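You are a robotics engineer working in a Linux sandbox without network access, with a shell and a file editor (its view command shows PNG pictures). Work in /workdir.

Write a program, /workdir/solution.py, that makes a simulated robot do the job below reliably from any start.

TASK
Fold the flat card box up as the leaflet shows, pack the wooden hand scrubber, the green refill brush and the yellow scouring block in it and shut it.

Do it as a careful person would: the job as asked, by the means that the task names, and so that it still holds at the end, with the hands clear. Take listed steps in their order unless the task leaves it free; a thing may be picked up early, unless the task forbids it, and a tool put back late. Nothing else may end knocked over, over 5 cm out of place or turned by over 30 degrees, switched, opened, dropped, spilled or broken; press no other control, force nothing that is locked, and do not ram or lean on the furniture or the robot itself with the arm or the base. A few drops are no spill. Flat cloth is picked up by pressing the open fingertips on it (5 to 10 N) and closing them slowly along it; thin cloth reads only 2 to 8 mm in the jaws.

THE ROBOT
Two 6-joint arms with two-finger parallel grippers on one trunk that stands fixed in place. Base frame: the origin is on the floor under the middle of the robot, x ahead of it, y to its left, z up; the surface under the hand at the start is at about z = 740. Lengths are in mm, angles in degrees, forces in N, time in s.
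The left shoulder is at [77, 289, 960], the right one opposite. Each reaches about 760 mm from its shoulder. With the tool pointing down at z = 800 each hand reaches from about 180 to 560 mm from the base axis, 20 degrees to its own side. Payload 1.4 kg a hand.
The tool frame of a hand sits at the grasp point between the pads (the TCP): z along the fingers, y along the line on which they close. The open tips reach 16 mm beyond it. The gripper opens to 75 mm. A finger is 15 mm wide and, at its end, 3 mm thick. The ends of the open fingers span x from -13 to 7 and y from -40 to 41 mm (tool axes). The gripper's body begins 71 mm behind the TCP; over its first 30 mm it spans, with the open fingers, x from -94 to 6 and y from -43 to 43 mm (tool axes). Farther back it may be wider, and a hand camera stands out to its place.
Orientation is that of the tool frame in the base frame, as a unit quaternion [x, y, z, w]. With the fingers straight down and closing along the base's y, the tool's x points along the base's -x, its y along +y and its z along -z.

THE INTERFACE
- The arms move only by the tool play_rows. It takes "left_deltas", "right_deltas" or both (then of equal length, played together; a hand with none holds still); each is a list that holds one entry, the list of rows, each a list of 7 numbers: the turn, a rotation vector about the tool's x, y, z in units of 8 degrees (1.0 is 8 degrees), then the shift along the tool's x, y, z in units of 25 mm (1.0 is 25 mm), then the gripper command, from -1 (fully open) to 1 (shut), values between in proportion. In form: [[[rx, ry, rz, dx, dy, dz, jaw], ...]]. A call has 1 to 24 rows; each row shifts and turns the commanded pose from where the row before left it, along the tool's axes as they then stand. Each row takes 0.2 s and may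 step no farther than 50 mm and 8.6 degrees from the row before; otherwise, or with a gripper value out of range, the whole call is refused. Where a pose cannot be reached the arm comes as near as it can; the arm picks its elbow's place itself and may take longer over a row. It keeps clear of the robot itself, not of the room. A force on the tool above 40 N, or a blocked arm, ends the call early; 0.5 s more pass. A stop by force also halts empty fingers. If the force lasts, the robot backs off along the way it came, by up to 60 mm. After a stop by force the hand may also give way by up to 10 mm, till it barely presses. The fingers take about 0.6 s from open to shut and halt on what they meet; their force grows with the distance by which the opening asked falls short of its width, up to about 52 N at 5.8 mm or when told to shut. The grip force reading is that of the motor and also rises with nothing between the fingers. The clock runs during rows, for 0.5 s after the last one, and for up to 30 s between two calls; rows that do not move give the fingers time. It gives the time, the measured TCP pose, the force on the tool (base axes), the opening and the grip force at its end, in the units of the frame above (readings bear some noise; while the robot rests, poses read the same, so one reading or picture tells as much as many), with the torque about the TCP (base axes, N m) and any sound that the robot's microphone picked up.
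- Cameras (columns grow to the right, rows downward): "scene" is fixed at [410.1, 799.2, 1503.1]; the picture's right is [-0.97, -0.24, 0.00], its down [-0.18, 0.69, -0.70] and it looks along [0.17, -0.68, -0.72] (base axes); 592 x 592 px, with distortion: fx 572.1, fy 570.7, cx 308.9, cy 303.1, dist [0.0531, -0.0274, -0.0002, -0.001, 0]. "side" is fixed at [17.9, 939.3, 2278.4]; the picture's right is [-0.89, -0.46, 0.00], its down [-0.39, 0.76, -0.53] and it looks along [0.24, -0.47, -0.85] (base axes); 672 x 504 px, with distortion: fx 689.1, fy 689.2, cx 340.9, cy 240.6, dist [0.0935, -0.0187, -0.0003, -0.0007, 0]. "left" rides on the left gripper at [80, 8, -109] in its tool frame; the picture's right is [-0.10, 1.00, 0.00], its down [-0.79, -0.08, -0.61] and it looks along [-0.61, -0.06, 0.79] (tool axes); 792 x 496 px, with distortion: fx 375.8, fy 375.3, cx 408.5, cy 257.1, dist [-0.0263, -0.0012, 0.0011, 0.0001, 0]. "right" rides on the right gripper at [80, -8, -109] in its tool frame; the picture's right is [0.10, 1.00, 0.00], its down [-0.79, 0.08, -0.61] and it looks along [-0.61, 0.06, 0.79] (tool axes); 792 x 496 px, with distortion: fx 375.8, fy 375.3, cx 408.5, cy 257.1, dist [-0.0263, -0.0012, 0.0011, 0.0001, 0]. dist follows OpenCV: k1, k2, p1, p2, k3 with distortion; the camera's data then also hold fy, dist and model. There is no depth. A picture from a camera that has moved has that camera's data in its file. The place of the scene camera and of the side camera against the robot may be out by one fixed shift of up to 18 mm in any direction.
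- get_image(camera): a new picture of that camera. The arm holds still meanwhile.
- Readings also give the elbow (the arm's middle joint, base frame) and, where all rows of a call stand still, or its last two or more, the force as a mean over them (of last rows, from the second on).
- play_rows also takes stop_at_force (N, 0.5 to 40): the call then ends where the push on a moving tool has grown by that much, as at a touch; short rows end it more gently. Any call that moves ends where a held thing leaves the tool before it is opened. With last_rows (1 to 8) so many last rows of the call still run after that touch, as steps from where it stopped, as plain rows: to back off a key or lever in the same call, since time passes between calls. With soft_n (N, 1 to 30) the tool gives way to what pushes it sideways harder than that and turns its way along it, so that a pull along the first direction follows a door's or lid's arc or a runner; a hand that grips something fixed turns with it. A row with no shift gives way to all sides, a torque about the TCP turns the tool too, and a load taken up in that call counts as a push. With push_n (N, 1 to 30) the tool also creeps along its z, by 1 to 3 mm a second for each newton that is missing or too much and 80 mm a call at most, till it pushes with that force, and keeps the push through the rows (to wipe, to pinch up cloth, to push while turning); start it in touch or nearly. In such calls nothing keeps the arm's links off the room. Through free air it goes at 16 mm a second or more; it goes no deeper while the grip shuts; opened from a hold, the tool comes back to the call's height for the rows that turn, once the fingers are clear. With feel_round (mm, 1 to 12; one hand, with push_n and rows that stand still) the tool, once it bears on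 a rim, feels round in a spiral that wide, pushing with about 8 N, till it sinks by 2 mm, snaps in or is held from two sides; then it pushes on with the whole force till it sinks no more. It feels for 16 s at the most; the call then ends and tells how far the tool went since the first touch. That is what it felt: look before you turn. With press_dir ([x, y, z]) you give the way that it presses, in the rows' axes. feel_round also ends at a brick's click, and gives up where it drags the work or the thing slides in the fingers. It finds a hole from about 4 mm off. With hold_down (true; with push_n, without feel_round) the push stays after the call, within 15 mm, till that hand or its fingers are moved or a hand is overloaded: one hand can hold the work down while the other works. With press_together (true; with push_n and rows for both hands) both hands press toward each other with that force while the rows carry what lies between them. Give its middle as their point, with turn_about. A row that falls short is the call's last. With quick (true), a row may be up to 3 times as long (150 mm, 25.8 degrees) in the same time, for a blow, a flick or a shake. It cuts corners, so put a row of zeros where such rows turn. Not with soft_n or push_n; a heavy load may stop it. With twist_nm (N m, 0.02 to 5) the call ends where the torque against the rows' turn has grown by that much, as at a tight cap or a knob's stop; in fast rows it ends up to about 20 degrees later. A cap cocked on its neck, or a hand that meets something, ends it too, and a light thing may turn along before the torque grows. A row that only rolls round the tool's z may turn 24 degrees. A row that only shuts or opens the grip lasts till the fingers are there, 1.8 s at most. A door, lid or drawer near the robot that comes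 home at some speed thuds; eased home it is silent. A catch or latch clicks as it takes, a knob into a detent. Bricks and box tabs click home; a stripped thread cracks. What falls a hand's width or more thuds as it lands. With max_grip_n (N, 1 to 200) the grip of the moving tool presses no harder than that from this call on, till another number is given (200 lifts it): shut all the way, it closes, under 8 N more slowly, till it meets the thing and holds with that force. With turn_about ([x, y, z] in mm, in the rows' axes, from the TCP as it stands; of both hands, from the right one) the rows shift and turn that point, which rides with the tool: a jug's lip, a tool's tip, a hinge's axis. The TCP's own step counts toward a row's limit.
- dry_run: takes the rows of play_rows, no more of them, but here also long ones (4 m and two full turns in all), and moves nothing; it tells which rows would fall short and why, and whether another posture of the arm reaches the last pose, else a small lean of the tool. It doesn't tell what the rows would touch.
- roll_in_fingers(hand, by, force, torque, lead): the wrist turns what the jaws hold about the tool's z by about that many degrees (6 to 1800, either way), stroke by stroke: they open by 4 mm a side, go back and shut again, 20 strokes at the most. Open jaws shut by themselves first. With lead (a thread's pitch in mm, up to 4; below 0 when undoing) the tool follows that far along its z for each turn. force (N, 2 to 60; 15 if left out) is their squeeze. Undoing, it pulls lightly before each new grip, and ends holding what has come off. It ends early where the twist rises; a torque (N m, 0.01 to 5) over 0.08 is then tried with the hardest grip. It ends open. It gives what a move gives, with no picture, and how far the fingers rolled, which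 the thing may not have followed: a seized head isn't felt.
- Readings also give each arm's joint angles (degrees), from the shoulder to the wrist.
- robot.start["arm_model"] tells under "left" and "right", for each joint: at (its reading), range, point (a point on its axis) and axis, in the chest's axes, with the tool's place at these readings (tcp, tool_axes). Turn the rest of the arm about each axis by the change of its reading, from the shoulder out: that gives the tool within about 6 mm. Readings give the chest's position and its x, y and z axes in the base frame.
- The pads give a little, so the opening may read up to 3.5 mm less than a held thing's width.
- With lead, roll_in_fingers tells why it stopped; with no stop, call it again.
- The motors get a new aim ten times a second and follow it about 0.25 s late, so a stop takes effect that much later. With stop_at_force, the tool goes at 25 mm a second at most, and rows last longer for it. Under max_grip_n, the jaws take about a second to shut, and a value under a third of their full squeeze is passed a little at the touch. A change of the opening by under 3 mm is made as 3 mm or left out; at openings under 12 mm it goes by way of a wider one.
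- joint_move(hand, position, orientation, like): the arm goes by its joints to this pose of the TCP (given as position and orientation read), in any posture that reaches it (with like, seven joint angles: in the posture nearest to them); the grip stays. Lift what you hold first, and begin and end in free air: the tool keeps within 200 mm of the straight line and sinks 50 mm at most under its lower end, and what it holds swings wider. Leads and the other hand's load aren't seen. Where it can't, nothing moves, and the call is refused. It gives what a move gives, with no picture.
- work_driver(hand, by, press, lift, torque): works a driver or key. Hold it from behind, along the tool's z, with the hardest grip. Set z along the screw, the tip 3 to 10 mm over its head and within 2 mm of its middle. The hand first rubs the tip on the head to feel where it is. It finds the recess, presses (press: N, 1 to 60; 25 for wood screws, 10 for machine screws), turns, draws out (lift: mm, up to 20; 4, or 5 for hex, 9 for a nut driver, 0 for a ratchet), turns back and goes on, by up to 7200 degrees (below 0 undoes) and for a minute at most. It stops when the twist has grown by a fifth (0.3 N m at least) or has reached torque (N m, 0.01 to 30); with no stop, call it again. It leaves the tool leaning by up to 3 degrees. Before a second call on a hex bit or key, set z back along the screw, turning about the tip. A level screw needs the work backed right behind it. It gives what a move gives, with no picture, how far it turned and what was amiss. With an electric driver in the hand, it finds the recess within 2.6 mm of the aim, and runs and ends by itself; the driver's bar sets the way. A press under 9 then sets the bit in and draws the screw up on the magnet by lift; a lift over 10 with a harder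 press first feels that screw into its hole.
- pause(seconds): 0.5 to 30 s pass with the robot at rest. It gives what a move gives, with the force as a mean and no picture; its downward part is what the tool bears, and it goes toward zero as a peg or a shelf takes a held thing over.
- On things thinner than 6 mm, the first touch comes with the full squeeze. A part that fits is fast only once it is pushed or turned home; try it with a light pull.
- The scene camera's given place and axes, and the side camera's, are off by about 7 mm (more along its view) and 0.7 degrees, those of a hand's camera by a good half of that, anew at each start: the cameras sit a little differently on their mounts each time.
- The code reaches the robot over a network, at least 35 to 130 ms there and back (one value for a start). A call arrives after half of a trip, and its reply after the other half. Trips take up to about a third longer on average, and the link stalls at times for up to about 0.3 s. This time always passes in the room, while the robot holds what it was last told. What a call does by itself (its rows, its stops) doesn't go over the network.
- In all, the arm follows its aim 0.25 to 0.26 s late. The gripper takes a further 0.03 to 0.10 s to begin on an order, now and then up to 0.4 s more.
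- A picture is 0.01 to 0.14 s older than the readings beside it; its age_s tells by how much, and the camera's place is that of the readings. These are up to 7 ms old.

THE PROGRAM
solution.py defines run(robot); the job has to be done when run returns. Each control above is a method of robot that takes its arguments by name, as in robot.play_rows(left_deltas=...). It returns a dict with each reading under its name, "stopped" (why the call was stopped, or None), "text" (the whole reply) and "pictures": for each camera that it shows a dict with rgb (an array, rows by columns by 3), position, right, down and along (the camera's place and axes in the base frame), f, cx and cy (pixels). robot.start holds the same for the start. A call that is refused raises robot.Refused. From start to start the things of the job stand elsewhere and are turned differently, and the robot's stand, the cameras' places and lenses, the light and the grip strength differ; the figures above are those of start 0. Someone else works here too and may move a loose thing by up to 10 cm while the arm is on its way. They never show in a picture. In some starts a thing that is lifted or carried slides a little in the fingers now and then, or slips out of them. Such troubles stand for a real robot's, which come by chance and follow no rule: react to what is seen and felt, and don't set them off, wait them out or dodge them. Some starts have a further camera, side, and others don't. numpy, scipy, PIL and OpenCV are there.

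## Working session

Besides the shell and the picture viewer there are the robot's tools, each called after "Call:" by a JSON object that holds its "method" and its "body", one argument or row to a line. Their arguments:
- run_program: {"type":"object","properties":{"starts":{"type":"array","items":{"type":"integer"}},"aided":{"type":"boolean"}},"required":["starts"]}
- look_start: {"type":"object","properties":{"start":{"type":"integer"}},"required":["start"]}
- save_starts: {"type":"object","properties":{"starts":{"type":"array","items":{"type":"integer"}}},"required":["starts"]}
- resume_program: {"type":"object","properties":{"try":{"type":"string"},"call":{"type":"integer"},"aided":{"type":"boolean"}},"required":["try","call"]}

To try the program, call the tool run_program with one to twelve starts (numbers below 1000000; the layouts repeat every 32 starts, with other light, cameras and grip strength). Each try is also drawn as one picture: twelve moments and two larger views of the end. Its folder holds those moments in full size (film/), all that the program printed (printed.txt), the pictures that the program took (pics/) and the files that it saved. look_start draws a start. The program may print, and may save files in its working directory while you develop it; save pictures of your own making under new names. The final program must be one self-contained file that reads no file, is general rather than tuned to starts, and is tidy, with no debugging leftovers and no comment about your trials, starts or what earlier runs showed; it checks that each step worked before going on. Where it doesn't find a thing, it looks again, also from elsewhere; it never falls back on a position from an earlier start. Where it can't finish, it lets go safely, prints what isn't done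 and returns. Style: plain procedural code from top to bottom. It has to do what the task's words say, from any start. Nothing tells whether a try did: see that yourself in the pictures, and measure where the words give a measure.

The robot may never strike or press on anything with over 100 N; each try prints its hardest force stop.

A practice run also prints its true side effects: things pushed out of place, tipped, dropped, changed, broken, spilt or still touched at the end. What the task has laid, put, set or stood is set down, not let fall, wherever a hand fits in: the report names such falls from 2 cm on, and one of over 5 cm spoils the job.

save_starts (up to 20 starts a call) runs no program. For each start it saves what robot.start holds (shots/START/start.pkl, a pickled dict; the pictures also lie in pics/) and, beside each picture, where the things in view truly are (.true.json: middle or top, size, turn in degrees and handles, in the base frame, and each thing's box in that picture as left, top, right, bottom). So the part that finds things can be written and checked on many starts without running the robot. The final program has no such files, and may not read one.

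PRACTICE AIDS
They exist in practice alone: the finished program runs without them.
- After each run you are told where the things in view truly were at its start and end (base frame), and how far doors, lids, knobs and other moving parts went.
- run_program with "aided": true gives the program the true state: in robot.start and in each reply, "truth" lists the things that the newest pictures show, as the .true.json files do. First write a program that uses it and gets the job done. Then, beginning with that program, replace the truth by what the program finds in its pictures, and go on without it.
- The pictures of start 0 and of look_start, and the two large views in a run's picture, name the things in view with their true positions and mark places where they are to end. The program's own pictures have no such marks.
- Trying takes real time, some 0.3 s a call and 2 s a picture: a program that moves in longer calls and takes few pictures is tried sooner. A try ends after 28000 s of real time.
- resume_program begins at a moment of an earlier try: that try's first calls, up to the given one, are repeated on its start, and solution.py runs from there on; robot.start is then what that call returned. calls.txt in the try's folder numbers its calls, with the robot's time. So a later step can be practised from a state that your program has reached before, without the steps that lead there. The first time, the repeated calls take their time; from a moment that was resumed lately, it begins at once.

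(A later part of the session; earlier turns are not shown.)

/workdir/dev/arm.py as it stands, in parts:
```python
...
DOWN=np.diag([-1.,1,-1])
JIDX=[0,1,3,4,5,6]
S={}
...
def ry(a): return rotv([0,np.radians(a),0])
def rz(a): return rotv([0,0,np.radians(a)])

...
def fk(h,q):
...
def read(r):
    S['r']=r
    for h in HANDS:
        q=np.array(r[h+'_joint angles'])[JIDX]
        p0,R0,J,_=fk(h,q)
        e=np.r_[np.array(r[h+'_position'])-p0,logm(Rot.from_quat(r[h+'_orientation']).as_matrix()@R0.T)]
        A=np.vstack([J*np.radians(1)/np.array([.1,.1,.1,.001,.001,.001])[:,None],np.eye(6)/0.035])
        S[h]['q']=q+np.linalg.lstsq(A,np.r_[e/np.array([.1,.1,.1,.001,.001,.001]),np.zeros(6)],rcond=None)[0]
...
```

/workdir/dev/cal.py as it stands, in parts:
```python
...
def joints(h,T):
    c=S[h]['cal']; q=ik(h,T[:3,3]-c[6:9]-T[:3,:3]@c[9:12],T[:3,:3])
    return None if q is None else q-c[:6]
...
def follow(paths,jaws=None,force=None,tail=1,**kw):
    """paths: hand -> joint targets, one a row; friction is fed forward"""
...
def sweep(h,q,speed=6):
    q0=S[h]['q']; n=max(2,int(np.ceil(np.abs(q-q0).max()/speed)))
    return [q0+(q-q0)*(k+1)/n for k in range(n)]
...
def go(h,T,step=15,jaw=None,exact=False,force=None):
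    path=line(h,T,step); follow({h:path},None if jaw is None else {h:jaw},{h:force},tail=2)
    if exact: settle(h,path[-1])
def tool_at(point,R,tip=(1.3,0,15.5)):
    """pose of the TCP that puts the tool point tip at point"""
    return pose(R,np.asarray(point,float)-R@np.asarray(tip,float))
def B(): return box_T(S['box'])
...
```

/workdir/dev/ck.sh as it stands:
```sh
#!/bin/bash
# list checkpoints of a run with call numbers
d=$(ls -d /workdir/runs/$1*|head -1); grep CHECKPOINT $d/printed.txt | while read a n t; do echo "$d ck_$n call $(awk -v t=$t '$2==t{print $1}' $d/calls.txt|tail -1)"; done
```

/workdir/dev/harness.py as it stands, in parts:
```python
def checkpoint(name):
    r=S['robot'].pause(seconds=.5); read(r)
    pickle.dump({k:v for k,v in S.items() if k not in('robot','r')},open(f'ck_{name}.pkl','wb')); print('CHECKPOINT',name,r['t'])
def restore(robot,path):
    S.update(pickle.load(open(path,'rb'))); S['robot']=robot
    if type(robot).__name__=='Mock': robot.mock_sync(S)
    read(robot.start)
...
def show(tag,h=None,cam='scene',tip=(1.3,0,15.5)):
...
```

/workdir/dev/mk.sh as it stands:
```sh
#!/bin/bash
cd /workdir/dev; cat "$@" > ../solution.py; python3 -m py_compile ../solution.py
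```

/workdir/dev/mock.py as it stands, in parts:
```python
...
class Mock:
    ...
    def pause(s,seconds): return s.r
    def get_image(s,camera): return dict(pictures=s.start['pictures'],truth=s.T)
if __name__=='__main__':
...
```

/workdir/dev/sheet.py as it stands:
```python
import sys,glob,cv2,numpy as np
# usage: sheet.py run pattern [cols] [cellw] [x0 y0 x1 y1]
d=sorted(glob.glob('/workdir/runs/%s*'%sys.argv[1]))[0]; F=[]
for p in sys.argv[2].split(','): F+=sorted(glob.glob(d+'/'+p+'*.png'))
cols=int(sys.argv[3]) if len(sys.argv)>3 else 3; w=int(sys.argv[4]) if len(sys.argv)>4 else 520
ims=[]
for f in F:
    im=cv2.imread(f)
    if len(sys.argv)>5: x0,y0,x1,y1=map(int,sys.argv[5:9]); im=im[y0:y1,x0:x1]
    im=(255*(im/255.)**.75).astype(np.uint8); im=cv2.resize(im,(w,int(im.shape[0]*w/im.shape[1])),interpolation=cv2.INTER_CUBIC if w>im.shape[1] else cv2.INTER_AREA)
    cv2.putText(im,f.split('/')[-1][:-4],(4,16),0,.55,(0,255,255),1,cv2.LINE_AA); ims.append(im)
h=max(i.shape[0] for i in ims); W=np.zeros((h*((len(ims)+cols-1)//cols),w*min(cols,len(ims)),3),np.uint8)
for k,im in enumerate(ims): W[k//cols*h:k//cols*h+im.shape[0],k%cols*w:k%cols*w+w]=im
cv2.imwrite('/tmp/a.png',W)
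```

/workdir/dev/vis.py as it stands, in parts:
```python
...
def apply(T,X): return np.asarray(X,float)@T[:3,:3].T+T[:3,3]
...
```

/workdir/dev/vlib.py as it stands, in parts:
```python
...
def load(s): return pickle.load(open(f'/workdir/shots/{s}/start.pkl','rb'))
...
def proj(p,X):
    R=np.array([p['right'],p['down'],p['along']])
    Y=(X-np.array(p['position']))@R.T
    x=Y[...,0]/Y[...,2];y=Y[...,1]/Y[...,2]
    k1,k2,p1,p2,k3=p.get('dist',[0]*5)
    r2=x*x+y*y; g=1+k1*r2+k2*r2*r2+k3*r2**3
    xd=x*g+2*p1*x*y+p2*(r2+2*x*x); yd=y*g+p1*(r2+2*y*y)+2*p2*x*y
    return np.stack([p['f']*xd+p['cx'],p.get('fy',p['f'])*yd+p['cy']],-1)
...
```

```bash
cd /workdir/dev; cat > e7.py <<'E'
def run(robot):
    restore(robot,'/workdir/runs/009_start12/ck_hold.pkl')
    b=B(); Rb=b[:3,:3]; tip=(1.3,37.5,15.5); h='left'
    go('right',tool_at(apply(b,[30,0,3]),Rb@ry(25)@rz(90)@DOWN),force=[0,0,-17])
    ang=lambda: S['truth']['flat card box left side']['now']
    for tilt,push in ((0,4),(0,7),(-5,7),(0,10)):
        R=Rb@ry(-tilt)@rz(90)@DOWN; z0=0
        follow({h:sweep(h,joints(h,tool_at(apply(b,[-160,0,50]),R,tip)))},{h:-1})
        go(h,tool_at(apply(b,[-154,0,z0+5]),R,tip),exact=True)
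        go(h,tool_at(apply(b,[-154,0,z0-1.5]),R,tip)); show('down%d'%tilt,h,None,tip)
        F=Rb@[push,0,0]
        go(h,tool_at(apply(b,[-150,0,z0]),R,tip),force=F); show('push',h,None,tip)
        path=[joints(h,tool_at(apply(b,[-96.5-53.5*np.cos(np.radians(a)),0,z0+53.5*np.sin(np.radians(a))]),R,tip)) for a in (4,9,15,22,30,35)]
        follow({h:path},force={h:F}); show('arc',h,'left',tip)
        if ang()>10: break
        go(h,tool_at(apply(b,[-175,0,40]),R,tip)); show('off',h)
    checkpoint('lifted')
E
./mk.sh arm.py vis.py cal.py harness.py e7.py && python3 mock.py 12 | tail -3
```

```text
off box [370, 119, 741] -96.0 t0  tip [-137.5   -0.    40. ] F [ 0.1  0.2 -0.4]
CHECKPOINT lifted 0.0
calls 26
```

Call:
{"method": "resume_program", "body": {
  "try": "009_start12",
  "call": 37,
  "aided": true
}}

```text
start 12: the program ran to its end; ended at 135 s after 50 calls; force stops 0; side effects: order box is still touched; picture: runs/012_start12/film.png
truly, at the start (base frame, mm): flat card box middle [370.0, 119.0, 741.0], turned -96.0 degrees; wooden hand scrubber middle [410.0, -338.0, 754.0], turned 14.0 degrees; flat card box inside top [372.0, 119.0, 743.0], turned -96.0 degrees; green refill brush middle [397.0, -254.0, 754.0], turned -170.0 degrees; yellow scouring block middle [379.0, -171.0, 754.0], turned 7.0 degrees; flat card box right front ear middle [255.0, 7.0, 741.0], turned to -0.0 degrees (shut 90.0, open 0.0); flat card box front wall middle [267.0, 130.0, 741.0], turned to -0.0 degrees (shut 90.0, open 0.0); flat card box right side middle [357.0, -3.0, 741.0], turned to 0.0 degrees (shut 90.0, open 0.0); flat card box wall top middle [237.0, 133.0, 741.0], turned to -0.0 degrees (shut 90.0, open 0.0); flat card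 box inner wall middle [208.0, 136.0, 741.0], turned to -0.0 degrees (shut 90.0, open 0.0); flat card box right back ear middle [459.0, -14.0, 741.0], turned to 0.0 degrees (shut 90.0, open 0.0); grey order tray middle [395.0, -254.0, 746.0], turned 10.0 degrees; flat card box left front ear middle [281.0, 252.0, 741.0], turned to -0.0 degrees (shut 90.0, open 0.0); flat card box back wall middle [473.0, 108.0, 741.0], turned to -0.0 degrees (shut 90.0, open 0.0); flat card box left side middle [383.0, 242.0, 741.0], turned to 0.0 degrees (shut 90.0, open 0.0); flat card box left back ear middle [485.0, 231.0, 741.0], turned to 0.0 degrees (shut 90.0, open 0.0)
truly, at the end (base frame, mm): flat card box middle [370.0, 118.0, 741.0], turned -96.0 degrees; wooden hand scrubber middle [410.0, -338.0, 754.0], turned 14.0 degrees; flat card box inside top [372.0, 118.0, 743.0], turned -96.0 degrees; green refill brush middle [397.0, -254.0, 754.0], turned -170.0 degrees; flat card box left side middle [383.0, 241.0, 742.0], turned to 1.2 degrees (shut 90.0, open 0.0); flat card box right side middle [358.0, -4.0, 742.0], turned to 0.0 degrees (shut 90.0, open 0.0); flat card box front wall middle [267.0, 129.0, 742.0], turned to 0.0 degrees (shut 90.0, open 0.0); flat card box back wall middle [473.0, 107.0, 741.0], turned to 0.0 degrees (shut 90.0, open 0.0); flat card box left front ear middle [281.0, 251.0, 742.0], turned to 0.0 degrees (shut 90.0, open 0.0); flat card box left back ear middle [485.0, 230.0, 742.0], turned to 0.0 degrees (shut 90.0, open 0.0); flat card box right front ear middle [256.0, 6.0, 742.0], turned to 0.0 degrees (shut 90.0, open 0.0); flat card box right back ear middle [460.0, -15.0, 742.0], turned to 0.0 degrees (shut 90.0, open 0.0); flat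 card box wall top middle [238.0, 132.0, 742.0], turned to -0.0 degrees (shut 90.0, open 0.0); flat card box inner wall middle [208.0, 135.0, 742.0], turned to -0.0 degrees (shut 90.0, open 0.0); flat card box lid middle [570.0, 97.0, 742.0], turned to -0.0 degrees (shut 90.0, open 0.0); flat card box left lid wing middle [585.0, 209.0, 742.0], turned to 0.0 degrees (shut 90.0, open 0.0)
truly, parts that move: flat card box right front ear turns from 90 (shut) to 0 (open) degrees: -0 at the start, -0 to -0 on the way, 0 at the end; flat card box front wall turns from 90 (shut) to 0 (open) degrees: -0 at the start, -0 to -0 on the way, 0 at the end; flat card box right side turns from 90 (shut) to 0 (open) degrees: 0 at the start, 0 to 0 on the way, 0 at the end; flat card box wall top turns from 90 (shut) to 0 (open) degrees: -0 at the start, -0 to -0 on the way, -0 at the end; flat card box inner wall turns from 90 (shut) to 0 (open) degrees: -0 at the start, -0 to -0 on the way, -0 at the end; flat card box right back ear turns from 90 (shut) to 0 (open) degrees: 0 at the start, 0 to 0 on the way, 0 at the end; flat card box left front ear turns from 90 (shut) to 0 (open) degrees: -0 at the start, -0 to -0 on the way, 0 at the end; flat card box back wall turns from 90 (shut) to 0 (open) degrees: -0 at the start, -0 to -0 on the way, 0 at the end
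down0 tip [-154.9   -3.1    1.7] F [-0.5 -1.5  5.9]
push tip [-147.6   -1.3    0.9] F [-5.5 -5.6  2.9]
arc box [370, 119, 741] -96.0 t0  tip [-126.     0.5   30.2] F [-0.9 -0.5 -1.5]
off box [370, 119, 741] -96.0 t0  tip [-140.2   -4.3   39.1] F [ 1.2  3.1 -2. ]
down0 tip [-154.2   -1.     1.7] F [-1.3  0.3  5.7]
push tip [-146.7    0.3    0.8] F [-7.9 -4.7  3. ]
arc box [370, 119, 741] -96.0 t0  tip [-110.8    2.5   30. ] F [-0.8 -0.7 -3.1]
off box [370, 119, 741] -96.0 t0  tip [-139.4   -4.    39.2] F [ 0.6  4.1 -2.2]
down-5 tip [-155.2   -3.5    8.4] F [-0.8  1.6 11.5]
push tip [-152.6   -3.2    8.1] F [-9.1  1.6 11.2]
arc box [370, 119, 741] -96.0 t0  tip [-111.5    2.1   27.3] F [-1.3  0.2 -2.7]
off box [370, 119, 741] -96.0 t0  tip [-139.8   -3.7   36.2] F [ 0.4  3.9 -2.2]
down0 tip [-154.2    0.2    1.8] F [-2.   0.5  6.4]
push tip [-144.7    0.5    0.6] F [-10.5   1.6   5.8]
arc box [370, 118, 741] -96.0 t0 LS=1 tip [-97.6   2.3  28.4] F [-0.6 -0.2 -1.6]
off box [370, 118, 741] -96.0 t0 LS=1 tip [-139.5   -4.3   38.8] F [-0.3  4.6 -0.9]
CHECKPOINT lifted 135.2
```

```bash
cd /workdir/dev; cat ../runs/011_start12/printed.txt | tail -12; python3 sheet.py 011 s 3 520 200 100 620 400; ls ../runs/011_start12
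```

```text
a22 tip [-136.    -0.8   24.5] F [-2.2  3.3 -1.5]
a32 box [370, 119, 741] -96.0 t0  tip [-135.3   -2.7   30.1] F [-2.2  3.8 -2.5]
off box [370, 119, 741] -96.0 t0  tip [-150.    -1.8   65.9] F [ 3.1 -4.3  1.6]
down5 tip [-153.9   -1.9   -0.4] F [-0.2 -4.4  3.5]
push tip [-148.    -1.2   -0.2] F [-2.5 -0.5 -0.3]
a4 tip [-148.2   -1.9    2.8] F [-3.6 -0.1 -3.4]
a8 box [370, 120, 741] -96.0 t0 LS=6 tip [-148.2   -2.3    5. ] F [-3.2  0.1 -3.4]
a14 tip [-147.5   -2.3    8.5] F [-4.3 -1.  -3. ]
a22 tip [-132.8   -1.2   20.7] F [ 0.1 -0.4 -1.9]
a32 box [370, 120, 741] -96.0 t0  tip [-128.5   -1.1   28.1] F [ 0.2 -0.2 -2.3]
off box [370, 120, 741] -96.0 t0  tip [-140.1   -3.8   43.4] F [ 1.8  0.2 -2. ]
CHECKPOINT lifted 138.8
calls.txt
ck_lifted.pkl
film
film.png
pics
printed.txt
s00_a8.png
s01_a32.png
s02_off.png
s03_a8.png
s04_a32.png
s05_off.png
s06_a8.png
s07_a32.png
s08_off.png
solution.py
```

View /tmp/a.png

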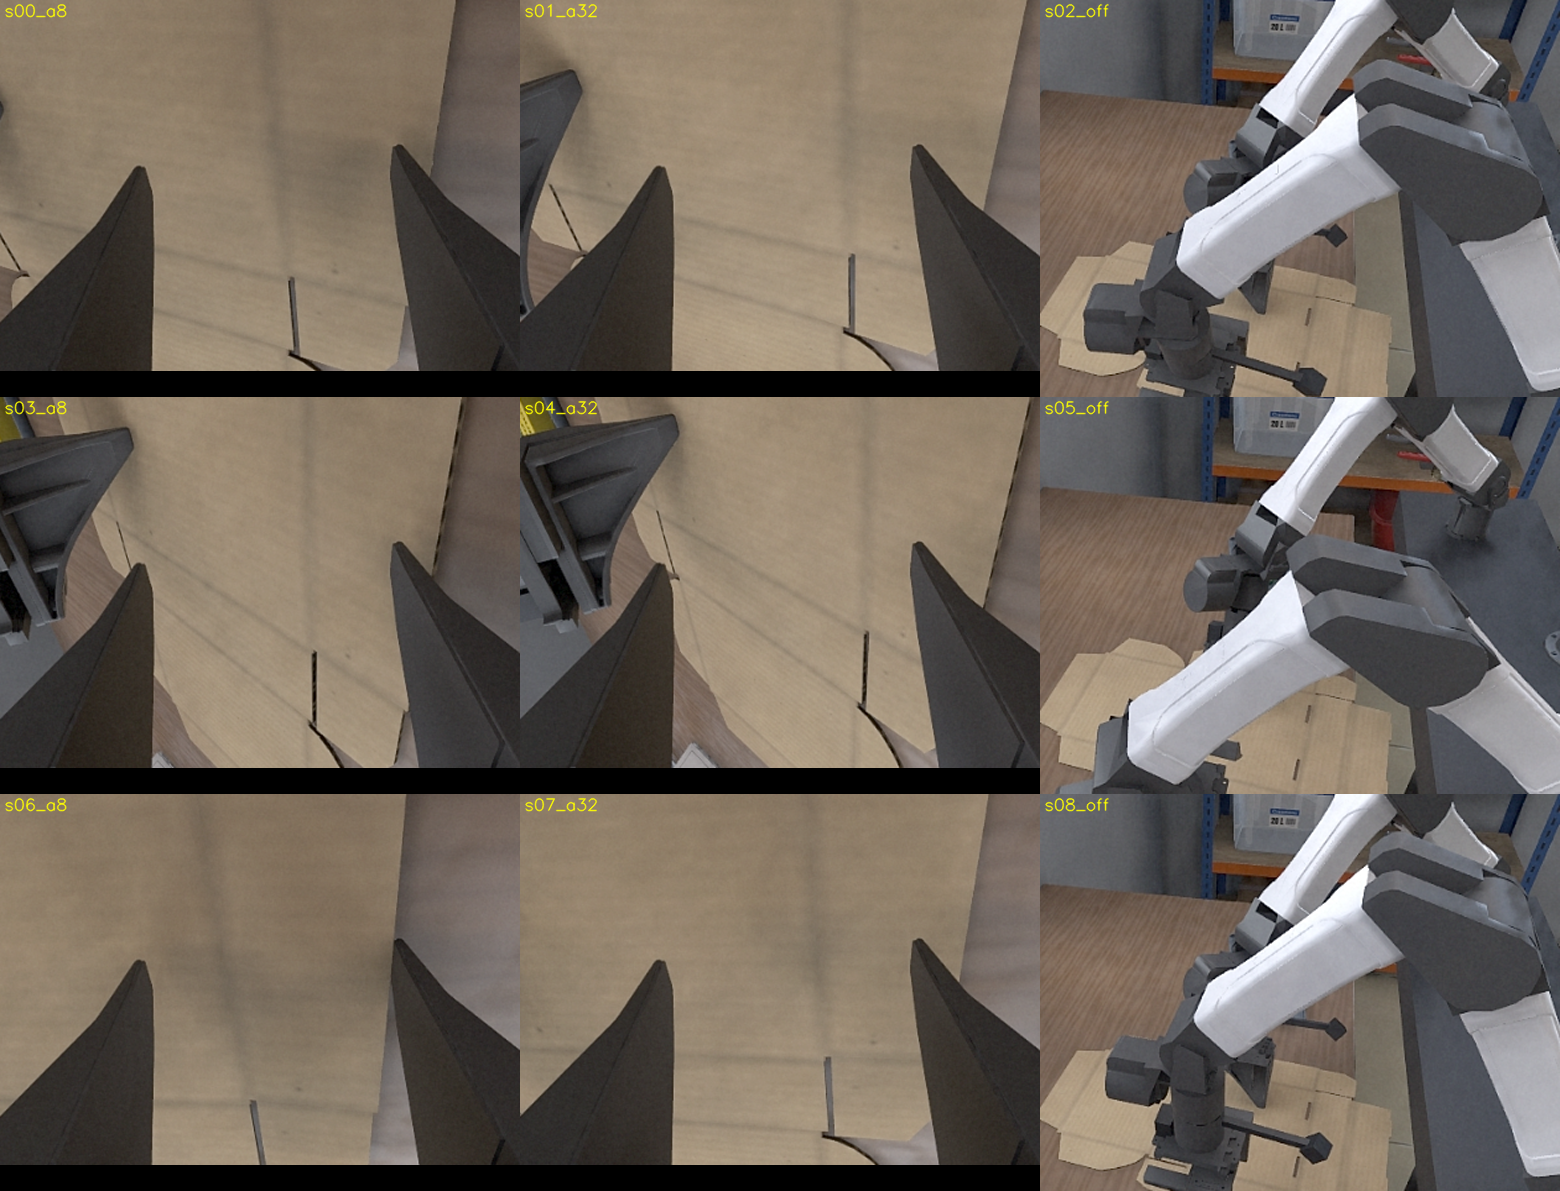

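```bash
cd /workdir/dev; cat > e7.py <<'E'
def run(robot):
    restore(robot,'/workdir/runs/009_start12/ck_hold.pkl')
    b=B(); Rb=b[:3,:3]; tip=(1.3,37.5,15.5); h='left'
    go('right',tool_at(apply(b,[30,0,3]),Rb@ry(25)@rz(90)@DOWN),force=[0,0,-17])
    ang=lambda: S['truth']['flat card box left side']['now']
    for tilt,push in ((5,8),(5,11)):
        R=Rb@ry(-tilt)@rz(90)@DOWN; z0=0
        follow({h:sweep(h,joints(h,tool_at(apply(b,[-160,0,50]),R,tip)))},{h:-1})
        go(h,tool_at(apply(b,[-154,0,z0+5]),R,tip),exact=True)
        go(h,tool_at(apply(b,[-154,0,z0-2]),R,tip)); show('down%d'%tilt,h,None,tip)
        F=Rb@[push,0,0]
        go(h,tool_at(apply(b,[-150,0,z0-1]),R,tip),force=F); show('push',h,None,tip)
        for a in (6,12,18,24,30,38,46):
            p=[-96.5-53.5*np.cos(np.radians(a)),0,z0+53.5*np.sin(np.radians(a))]
            go(h,tool_at(apply(b,p),R,tip),step=3,force=F); show('a%d %.1f'%(a,p[2]),h,'left',tip)
            if ang()<a/4: break
        if ang()>10: break
        go(h,tool_at(apply(b,[-175,0,40]),R,tip)); show('off',h)
    checkpoint('lifted')
E
./mk.sh arm.py vis.py cal.py harness.py e7.py && python3 mock.py 12 | tail -1
```

```text
calls 14
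```

Call:
{"method": "resume_program", "body": {
  "try": "009_start12",
  "call": 37,
  "aided": true
}}

```text
start 12: the program ran to its end; ended at 117 s after 39 calls; force stops 0; side effects: order box is still touched; order box left side is still touched; picture: runs/013_start12/film.png
truly, at the start (base frame, mm): flat card box middle [370.0, 119.0, 741.0], turned -96.0 degrees; wooden hand scrubber middle [410.0, -338.0, 754.0], turned 14.0 degrees; flat card box inside top [372.0, 119.0, 743.0], turned -96.0 degrees; green refill brush middle [397.0, -254.0, 754.0], turned -170.0 degrees; yellow scouring block middle [379.0, -171.0, 754.0], turned 7.0 degrees; flat card box right front ear middle [255.0, 7.0, 741.0], turned to -0.0 degrees (shut 90.0, open 0.0); flat card box front wall middle [267.0, 130.0, 741.0], turned to -0.0 degrees (shut 90.0, open 0.0); flat card box right side middle [357.0, -3.0, 741.0], turned to 0.0 degrees (shut 90.0, open 0.0); flat card box wall top middle [237.0, 133.0, 741.0], turned to -0.0 degrees (shut 90.0, open 0.0); flat card box inner wall middle [208.0, 136.0, 741.0], turned to -0.0 degrees (shut 90.0, open 0.0); flat card box right back ear middle [459.0, -14.0, 741.0], turned to 0.0 degrees (shut 90.0, open 0.0); grey order tray middle [395.0, -254.0, 746.0], turned 10.0 degrees; flat card box left front ear middle [281.0, 252.0, 741.0], turned to -0.0 degrees (shut 90.0, open 0.0); flat card box back wall middle [473.0, 108.0, 741.0], turned to -0.0 degrees (shut 90.0, open 0.0); flat card box left side middle [383.0, 242.0, 741.0], turned to 0.0 degrees (shut 90.0, open 0.0); flat card box left back ear middle [485.0, 231.0, 741.0], turned to 0.0 degrees (shut 90.0, open 0.0)
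truly, at the end (base frame, mm): flat card box middle [370.0, 119.0, 741.0], turned -96.0 degrees; wooden hand scrubber middle [410.0, -338.0, 754.0], turned 14.0 degrees; flat card box inside top [372.0, 119.0, 743.0], turned -96.0 degrees; green refill brush middle [397.0, -254.0, 754.0], turned -170.0 degrees; yellow scouring block middle [379.0, -171.0, 754.0], turned 7.0 degrees; flat card box left side middle [382.0, 230.0, 763.0], turned to 54.7 degrees (shut 90.0, open 0.0); flat card box right side middle [357.0, -4.0, 742.0], turned to 0.0 degrees (shut 90.0, open 0.0); flat card box left back ear middle [484.0, 219.0, 763.0], turned to 0.0 degrees (shut 90.0, open 0.0); flat card box front wall middle [267.0, 130.0, 741.0], turned to -0.0 degrees (shut 90.0, open 0.0); flat card box back wall middle [473.0, 108.0, 741.0], turned to 0.0 degrees (shut 90.0, open 0.0); flat card box left front ear middle [280.0, 241.0, 763.0], turned to 0.0 degrees (shut 90.0, open 0.0); flat card box right front ear middle [255.0, 7.0, 742.0], turned to -0.0 degrees (shut 90.0, open 0.0); flat card box right back ear middle [459.0, -14.0, 742.0], turned to 0.0 degrees (shut 90.0, open 0.0); flat card box wall top middle [238.0, 133.0, 742.0], turned to -0.0 degrees (shut 90.0, open 0.0); flat card box inner wall middle [208.0, 136.0, 741.0], turned to -0.0 degrees (shut 90.0, open 0.0); flat card box lid middle [570.0, 98.0, 741.0], turned to -0.0 degrees (shut 90.0, open 0.0)
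truly, parts that move: flat card box right front ear turns from 90 (shut) to 0 (open) degrees: -0 at the start, -0 to -0 on the way, -0 at the end; flat card box front wall turns from 90 (shut) to 0 (open) degrees: -0 at the start, -0 to -0 on the way, -0 at the end; flat card box right side turns from 90 (shut) to 0 (open) degrees: 0 at the start, 0 to 0 on the way, 0 at the end; flat card box wall top turns from 90 (shut) to 0 (open) degrees: -0 at the start, -0 to -0 on the way, -0 at the end; flat card box inner wall turns from 90 (shut) to 0 (open) degrees: -0 at the start, -0 to -0 on the way, -0 at the end; flat card box right back ear turns from 90 (shut) to 0 (open) degrees: 0 at the start, 0 to 0 on the way, 0 at the end; flat card box left front ear turns from 90 (shut) to 0 (open) degrees: -0 at the start, -0 to -0 on the way, 0 at the end; flat card box back wall turns from 90 (shut) to 0 (open) degrees: -0 at the start, -0 to -0 on the way, 0 at the end
down5 tip [-153.3   -0.8   -0.4] F [-0.8  0.5  6. ]
push tip [-146.4   -0.7   -0.4] F [-7.9 -0.7  3.3]
a6 5.6 box [370, 119, 741] -96.0 t0 LS=3 tip [-147.1   -0.9    2.8] F [-5.2 -0.5 -3.2]
a12 11.1 box [370, 119, 741] -96.0 t0 LS=8 tip [-146.6   -0.8    7.6] F [-4.7  0.7 -4.1]
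a18 16.5 box [370, 119, 741] -96.0 t0  tip [-118.5    0.4   16.3] F [ 0.6  0.1 -2.6]
off box [370, 119, 741] -96.0 t0  tip [-140.3   -1.7   44. ] F [ 1.  -0.7 -2.2]
down5 tip [-153.9    0.4   -0.3] F [-0.5  0.5  6.9]
push tip [-145.6    0.4   -0.5] F [-10.8  -4.1   1.1]
a6 5.6 box [370, 119, 741] -96.0 t0 LS=4 tip [-145.7    0.5    3.1] F [-9.6  0.3 -3.2]
a12 11.1 box [370, 119, 741] -96.0 t0 LS=9 tip [-145.5    0.8    8.2] F [-7.3  0.  -3.5]
a18 16.5 box [370, 119, 741] -96.0 t0 LS=14 tip [-144.5    0.7   12.5] F [-10.1  -0.3  -3.9]
a24 21.8 box [370, 119, 741] -96.0 t0 LS=22 tip [-141.8    0.8   20. ] F [-10.9   0.2  -2.4]
a30 26.7 box [370, 119, 741] -96.0 t0 LS=29 tip [-139.3    0.7   25.8] F [-8.6 -0.3 -1.6]
a38 32.9 box [370, 119, 741] -96.0 t0 LS=42 tip [-132.8    1.2   35.4] F [-7.2 -0.9 -1.2]
a46 38.5 box [370, 119, 741] -96.0 t0 LS=53 tip [-125.1    1.    42.7] F [-7.2 -1.1  0.5]
CHECKPOINT lifted 117.2
```

```bash
cd /workdir/dev; ./ck.sh 013; cat > e8.py <<'E'
def run(robot):
    restore(robot,'/workdir/runs/013_start12/ck_lifted.pkl')
    b=B(); Rb=b[:3,:3]; tip=(1.3,37.5,15.5); h='left'
    R=Rb@ry(-5)@rz(90)@DOWN
    go(h,tool_at(apply(b,[-160,0,40]),R,tip)); show('released',h,'left',tip)
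    read(robot.pause(seconds=10)); show('10s',h,'left',tip)
    def at(a,r=42,off=1.5):
        c,s=np.cos(np.radians(a)),np.sin(np.radians(a))
        return apply(b,[-96.5-r*c-off*s,0,1.5+r*s-off*c])
    R=Rb@ry(-45)@rz(90)@DOWN
    go(h,tool_at(apply(b,[-165,0,12]),R,tip))
    go(h,tool_at(at(20),R,tip),step=5); show('under',h,'left',tip)
    a0=20
    for goal in (70,90,105,120,135):
        follow({h:[joints(h,tool_at(at(a),R,tip)) for a in np.arange(a0,goal+1,5)]},tail=2); show('to %d'%goal,h,'left',tip)
        a0=goal-45
        follow({h:[joints(h,tool_at(at(a),R,tip)) for a in np.arange(goal,a0-1,-5)]},tail=2); show('back %d'%a0,h,'left',tip)
    read(robot.pause(seconds=30)); show('30s',h,'scene',tip)
    checkpoint('folded')
E
./mk.sh arm.py vis.py cal.py harness.py e8.py && python3 mock.py 12 | tail -1
```

```text
/workdir/runs/013_start12 ck_lifted call 76
calls 14
```

Call:
{"method": "resume_program", "body": {
  "try": "013_start12",
  "call": 76,
  "aided": true
}}

```text
start 12: the program ran to its end; ended at 200 s after 30 calls; force stops 0; side effects: order box is still touched; order box left side is still touched; picture: runs/014_start12/film.png
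truly, at the start (base frame, mm): flat card box middle [370.0, 119.0, 741.0], turned -96.0 degrees; wooden hand scrubber middle [410.0, -338.0, 754.0], turned 14.0 degrees; flat card box inside top [372.0, 119.0, 743.0], turned -96.0 degrees; green refill brush middle [397.0, -254.0, 754.0], turned -170.0 degrees; yellow scouring block middle [379.0, -171.0, 754.0], turned 7.0 degrees; flat card box right front ear middle [255.0, 7.0, 741.0], turned to -0.0 degrees (shut 90.0, open 0.0); flat card box front wall middle [267.0, 130.0, 741.0], turned to -0.0 degrees (shut 90.0, open 0.0); flat card box right side middle [357.0, -3.0, 741.0], turned to 0.0 degrees (shut 90.0, open 0.0); flat card box wall top middle [237.0, 133.0, 741.0], turned to -0.0 degrees (shut 90.0, open 0.0); flat card box inner wall middle [208.0, 136.0, 741.0], turned to -0.0 degrees (shut 90.0, open 0.0); flat card box right back ear middle [459.0, -14.0, 741.0], turned to 0.0 degrees (shut 90.0, open 0.0); grey order tray middle [395.0, -254.0, 746.0], turned 10.0 degrees; flat card box left front ear middle [281.0, 252.0, 741.0], turned to -0.0 degrees (shut 90.0, open 0.0); flat card box back wall middle [473.0, 108.0, 741.0], turned to -0.0 degrees (shut 90.0, open 0.0); flat card box left side middle [383.0, 242.0, 741.0], turned to 0.0 degrees (shut 90.0, open 0.0); flat card box left back ear middle [485.0, 231.0, 741.0], turned to 0.0 degrees (shut 90.0, open 0.0)
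truly, at the end (base frame, mm): flat card box middle [370.0, 119.0, 741.0], turned -96.0 degrees; wooden hand scrubber middle [410.0, -338.0, 754.0], turned 14.0 degrees; flat card box inside top [372.0, 119.0, 743.0], turned -96.0 degrees; green refill brush middle [397.0, -254.0, 754.0], turned -170.0 degrees; yellow scouring block middle [379.0, -171.0, 754.0], turned 7.0 degrees; flat card box left side middle [381.0, 221.0, 768.0], turned to 77.6 degrees (shut 90.0, open 0.0); flat card box right side middle [357.0, -3.0, 741.0], turned to 0.0 degrees (shut 90.0, open 0.0); flat card box left back ear middle [483.0, 210.0, 767.0], turned to 0.0 degrees (shut 90.0, open 0.0); flat card box front wall middle [268.0, 130.0, 742.0], turned to 0.0 degrees (shut 90.0, open 0.0); flat card box back wall middle [473.0, 108.0, 741.0], turned to 0.0 degrees (shut 90.0, open 0.0); flat card box left front ear middle [279.0, 231.0, 767.0], turned to 0.0 degrees (shut 90.0, open 0.0); flat card box right front ear middle [255.0, 8.0, 742.0], turned to -0.0 degrees (shut 90.0, open 0.0); flat card box right back ear middle [459.0, -14.0, 741.0], turned to 0.0 degrees (shut 90.0, open 0.0); flat card box wall top middle [238.0, 133.0, 742.0], turned to -0.0 degrees (shut 90.0, open 0.0); flat card box inner wall middle [209.0, 136.0, 741.0], turned to -0.0 degrees (shut 90.0, open 0.0); flat card box lid middle [570.0, 98.0, 742.0], turned to -0.0 degrees (shut 90.0, open 0.0)
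truly, parts that move: flat card box right front ear turns from 90 (shut) to 0 (open) degrees: -0 at the start, -0 to -0 on the way, -0 at the end; flat card box front wall turns from 90 (shut) to 0 (open) degrees: -0 at the start, -0 to -0 on the way, 0 at the end; flat card box right side turns from 90 (shut) to 0 (open) degrees: 0 at the start, 0 to 0 on the way, 0 at the end; flat card box wall top turns from 90 (shut) to 0 (open) degrees: -0 at the start, -0 to -0 on the way, -0 at the end; flat card box inner wall turns from 90 (shut) to 0 (open) degrees: -0 at the start, -0 to -0 on the way, -0 at the end; flat card box right back ear turns from 90 (shut) to 0 (open) degrees: 0 at the start, 0 to 0 on the way, 0 at the end; flat card box left front ear turns from 90 (shut) to 0 (open) degrees: -0 at the start, -0 to -0 on the way, 0 at the end; flat card box back wall turns from 90 (shut) to 0 (open) degrees: -0 at the start, -0 to -0 on the way, 0 at the end
released box [370, 119, 741] -96.0 t0 LS=25 tip [-162.9   -5.    37.3] F [ 0.7 -1.1  1.4]
10s box [370, 119, 741] -96.0 t0 LS=25 tip [-163.3   -5.7   36.7] F [ 0.5 -0.6  0.5]
under box [370, 119, 741] -96.0 t0 LS=25 tip [-137.    -1.2   11.6] F [-2.   3.9 -1.5]
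to 70 box [370, 119, 741] -96.0 t0 LS=50 tip [-122.6   -1.6   32.5] F [-5.2  4.6 -3.5]
back 25 box [370, 119, 741] -96.0 t0 LS=26 tip [-139.7   -0.5   14.7] F [ 2.  -3.5  0.6]
to 90 box [370, 119, 741] -96.0 t0 LS=64 tip [-113.9    0.6   37.5] F [-5.8  3.7 -1.3]
back 45 box [370, 119, 741] -96.0 t0 LS=38 tip [-134.7   -1.7   26.1] F [ 1.6 -3.6  1.1]
to 105 box [370, 119, 741] -96.0 t0 LS=82 tip [-101.6    0.7   39.9] F [-6.2  3.6  0.4]
back 60 box [370, 119, 741] -96.0 t0 LS=50 tip [-125.9   -0.9   32.4] F [ 1.7 -4.5  0. ]
to 120 box [370, 119, 741] -96.0 t0 LS=97 tip [-91.6   1.7  34.6] F [-5.9  2.6 -0.3]
back 75 box [370, 119, 741] -96.0 t0 LS=62 tip [-117.4   -0.3   35.8] F [ 2.1 -3.8 -0.4]
to 135 box [370, 119, 741] -96.0 t0 LS=118 tip [-80.5   2.3  29.9] F [-3.6  0.   4.8]
back 90 box [370, 119, 741] -96.0 t0 LS=79 tip [-106.3    1.2   39.4] F [ 1.1 -3.4  0.1]
30s box [370, 119, 741] -96.0 t0 LS=78 tip [-106.8    1.3   39.4] F [ 0.6 -2.4  0.7]
CHECKPOINT folded 200.2
```

```bash
cd /workdir/dev
cat > top.py <<'E'
import sys
from vlib import *
def top(n,cam,k=.36):
    s=load(n); p=s['pictures'][cam]
    xs=np.arange(1000,50,-1/k); ys=np.arange(750,-550,-1/k)
    Y,X=np.meshgrid(ys,xs); uv=proj(p,np.stack([X,Y,X*0+742],-1)).astype(np.float32)
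    im=cv2.remap(p['rgb'][...,::-1],uv[...,0],uv[...,1],cv2.INTER_LINEAR); im=(255*(im/255.)**.7).astype(np.uint8)
    P=lambda x,y:(int((750-y)*k),int((1000-x)*k))
    for y in (300,-300): cv2.circle(im,P(60,y),int(530*k),(0,255,255),1)
    cv2.putText(im,str(n),(4,20),0,.7,(0,0,255),2)
    return im
N=[int(a) for a in sys.argv[2:]]; ims=[top(n,sys.argv[1]) for n in N]
cv2.imwrite('/tmp/a.png',np.vstack([np.hstack(ims[i:i+4]) for i in range(0,len(ims),4)]))
E
python3 top.py side 0 1 2 3 4 5 6 7 8 9 10 11 12 13 14 15
```

```text
(no output)
```

View /tmp/a.png

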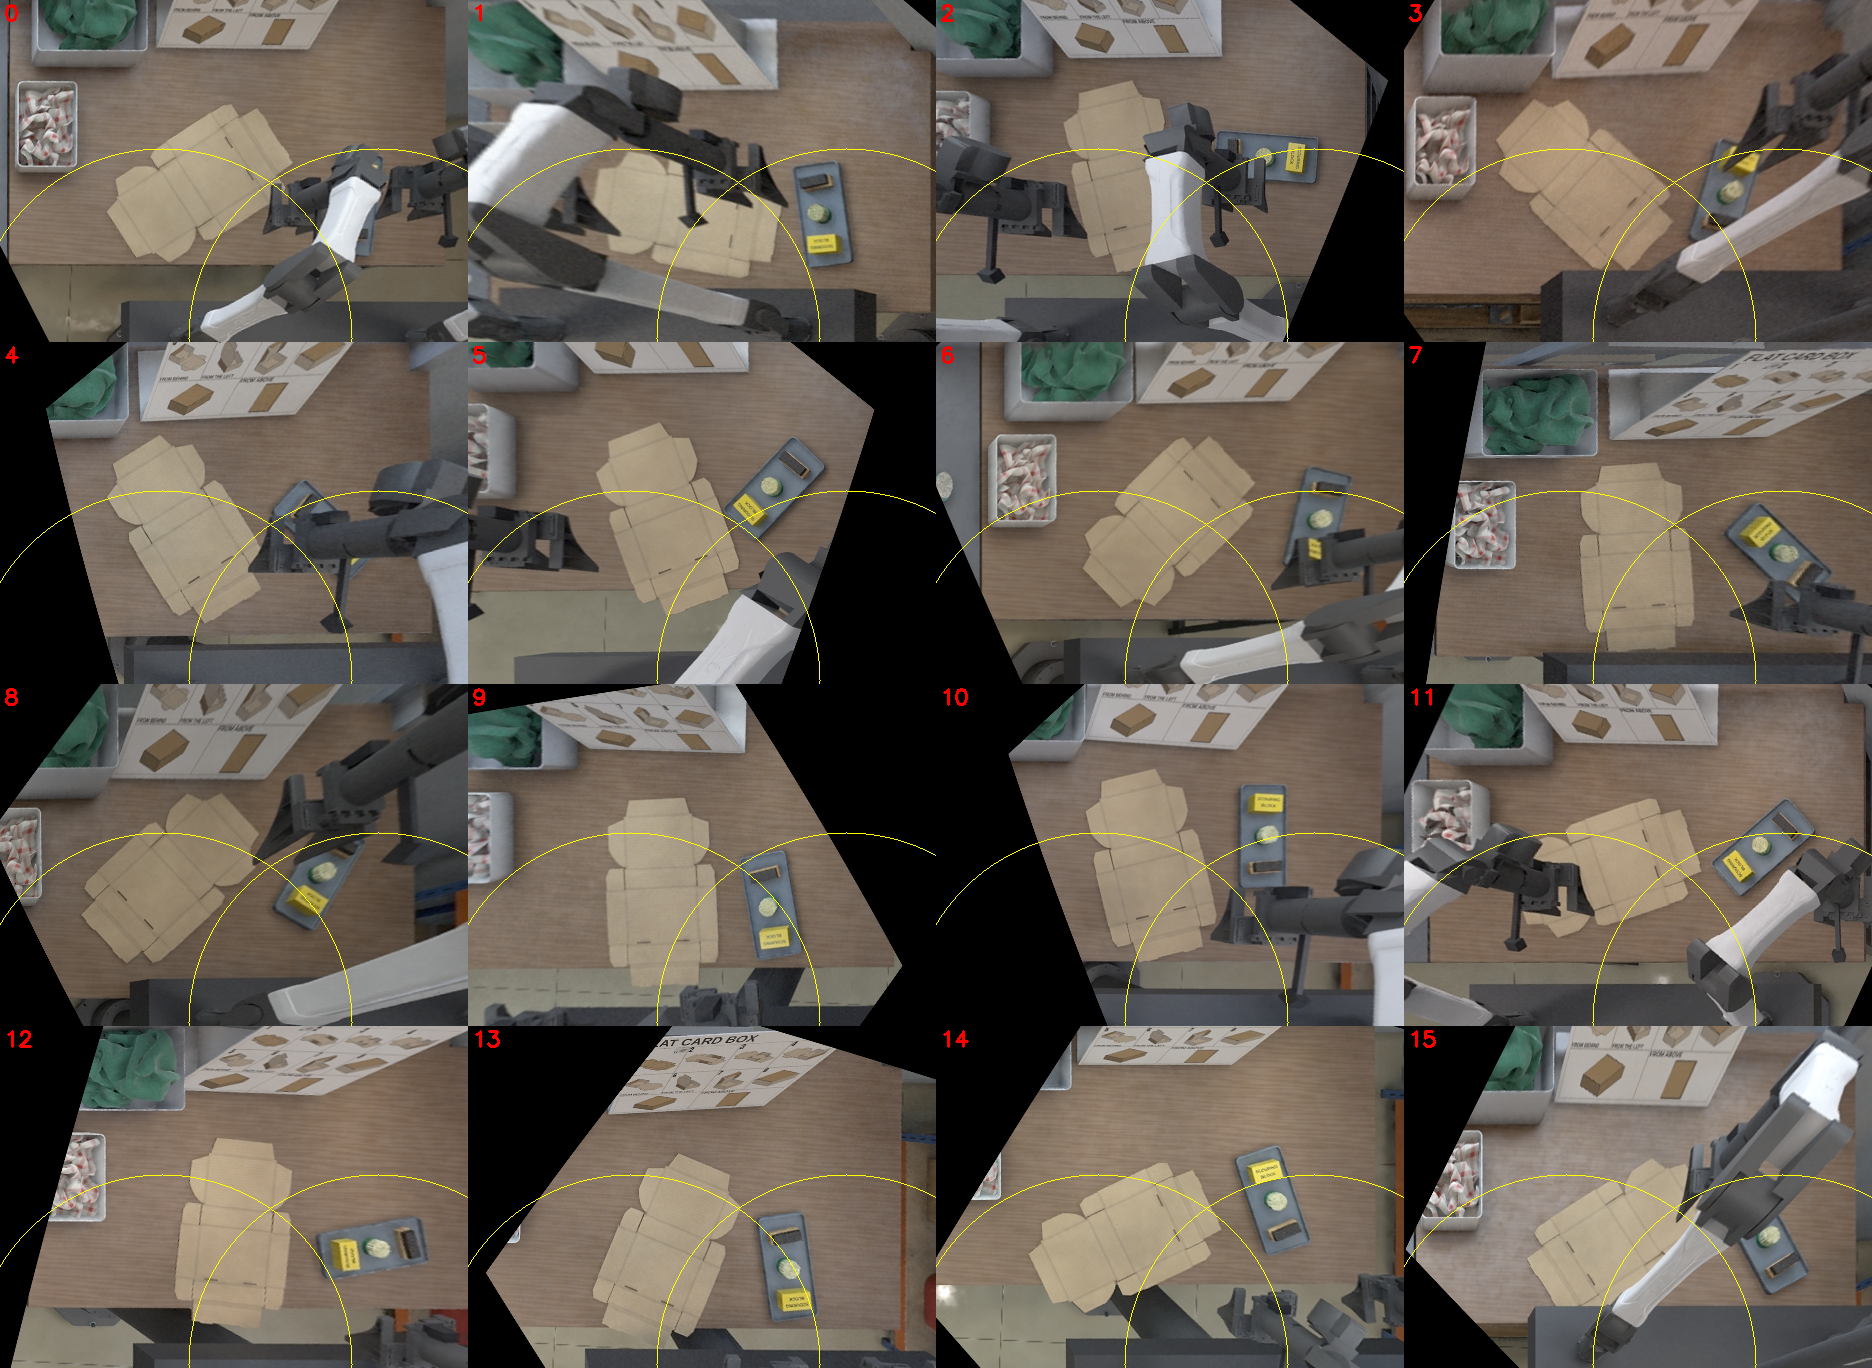

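```bash
cd /workdir/dev; cat > body0.py <<'E'
import sys
from vlib import *
from arm import *
def boxv(lo,hi): return np.array([[x,y,z] for x in (lo[0],hi[0]) for y in (lo[1],hi[1]) for z in (lo[2],hi[2])],float)
def parts(gap=75):
    g=gap/2; P=[]
    for s in (1,-1):
        P.append(np.array([(7,g,15.5),(-4,g,15.5),(7,g+2.4,15.5),(-4,g+2.4,15.5),(8.6,g+7,-13),(-26,g+7,-13),(8.6,g,-13),(-26,g,-13)])*[1,s,1])
        P.append(np.array([(8.6,g+7,-13),(-26,g+7,-13),(8.6,g,-13),(-26,g,-13),(10,g,-70),(10,g+28,-70),(-70,g,-70),(-70,g+28,-70)])*[1,s,1])
    P.append(boxv((-94,-43,-101),(6,43,-71))); P.append(boxv((-74,-30,-200),(-14,30,-101))); P.append(boxv((68,-12,-121),(92,12,-97)))
    return P
ims=[]
for a in sys.argv[1:]:
    n,cam,h=a.split(','); s=load(int(n)); p=s['pictures'][cam]; k=3
    im=cv2.resize((255*(p['rgb'][...,::-1]/255.)**.6).astype(np.uint8),None,fx=k,fy=k,interpolation=cv2.INTER_CUBIC)
    q=np.array(s[h+'_joint angles'])[JIDX]; t,R,_,J=fk(h,q)
    for V in parts():
        uv=(proj(p,V@R.T+t)+.5)*k; cv2.polylines(im,[cv2.convexHull(uv.astype(np.int32))],True,(0,255,255),1)
    for u in (proj(p,J)+.5)*k: cv2.circle(im,tuple(u.astype(int)),3,(0,0,255),-1)
    c=(proj(p,t+R@[-20,0,-120])*k).astype(int); im=cv2.copyMakeBorder(im,400,400,400,400,0)
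    w=int(200*k*p['f']/np.linalg.norm(t+R@[-20,0,-120]-p['position']))
    ims.append(cv2.resize(im[c[1]+400-w:c[1]+400+w,c[0]+400-w:c[0]+400+w],(500,500),interpolation=cv2.INTER_AREA))
cv2.imwrite('/tmp/a.png',np.vstack([np.hstack(ims[i:i+3]) for i in range(0,len(ims),3)]))
E
python3 body0.py 1,side,left 3,side,left 2,side,left 4,side,left 8,side,left 10,side,left
```

```text
(no output)
```

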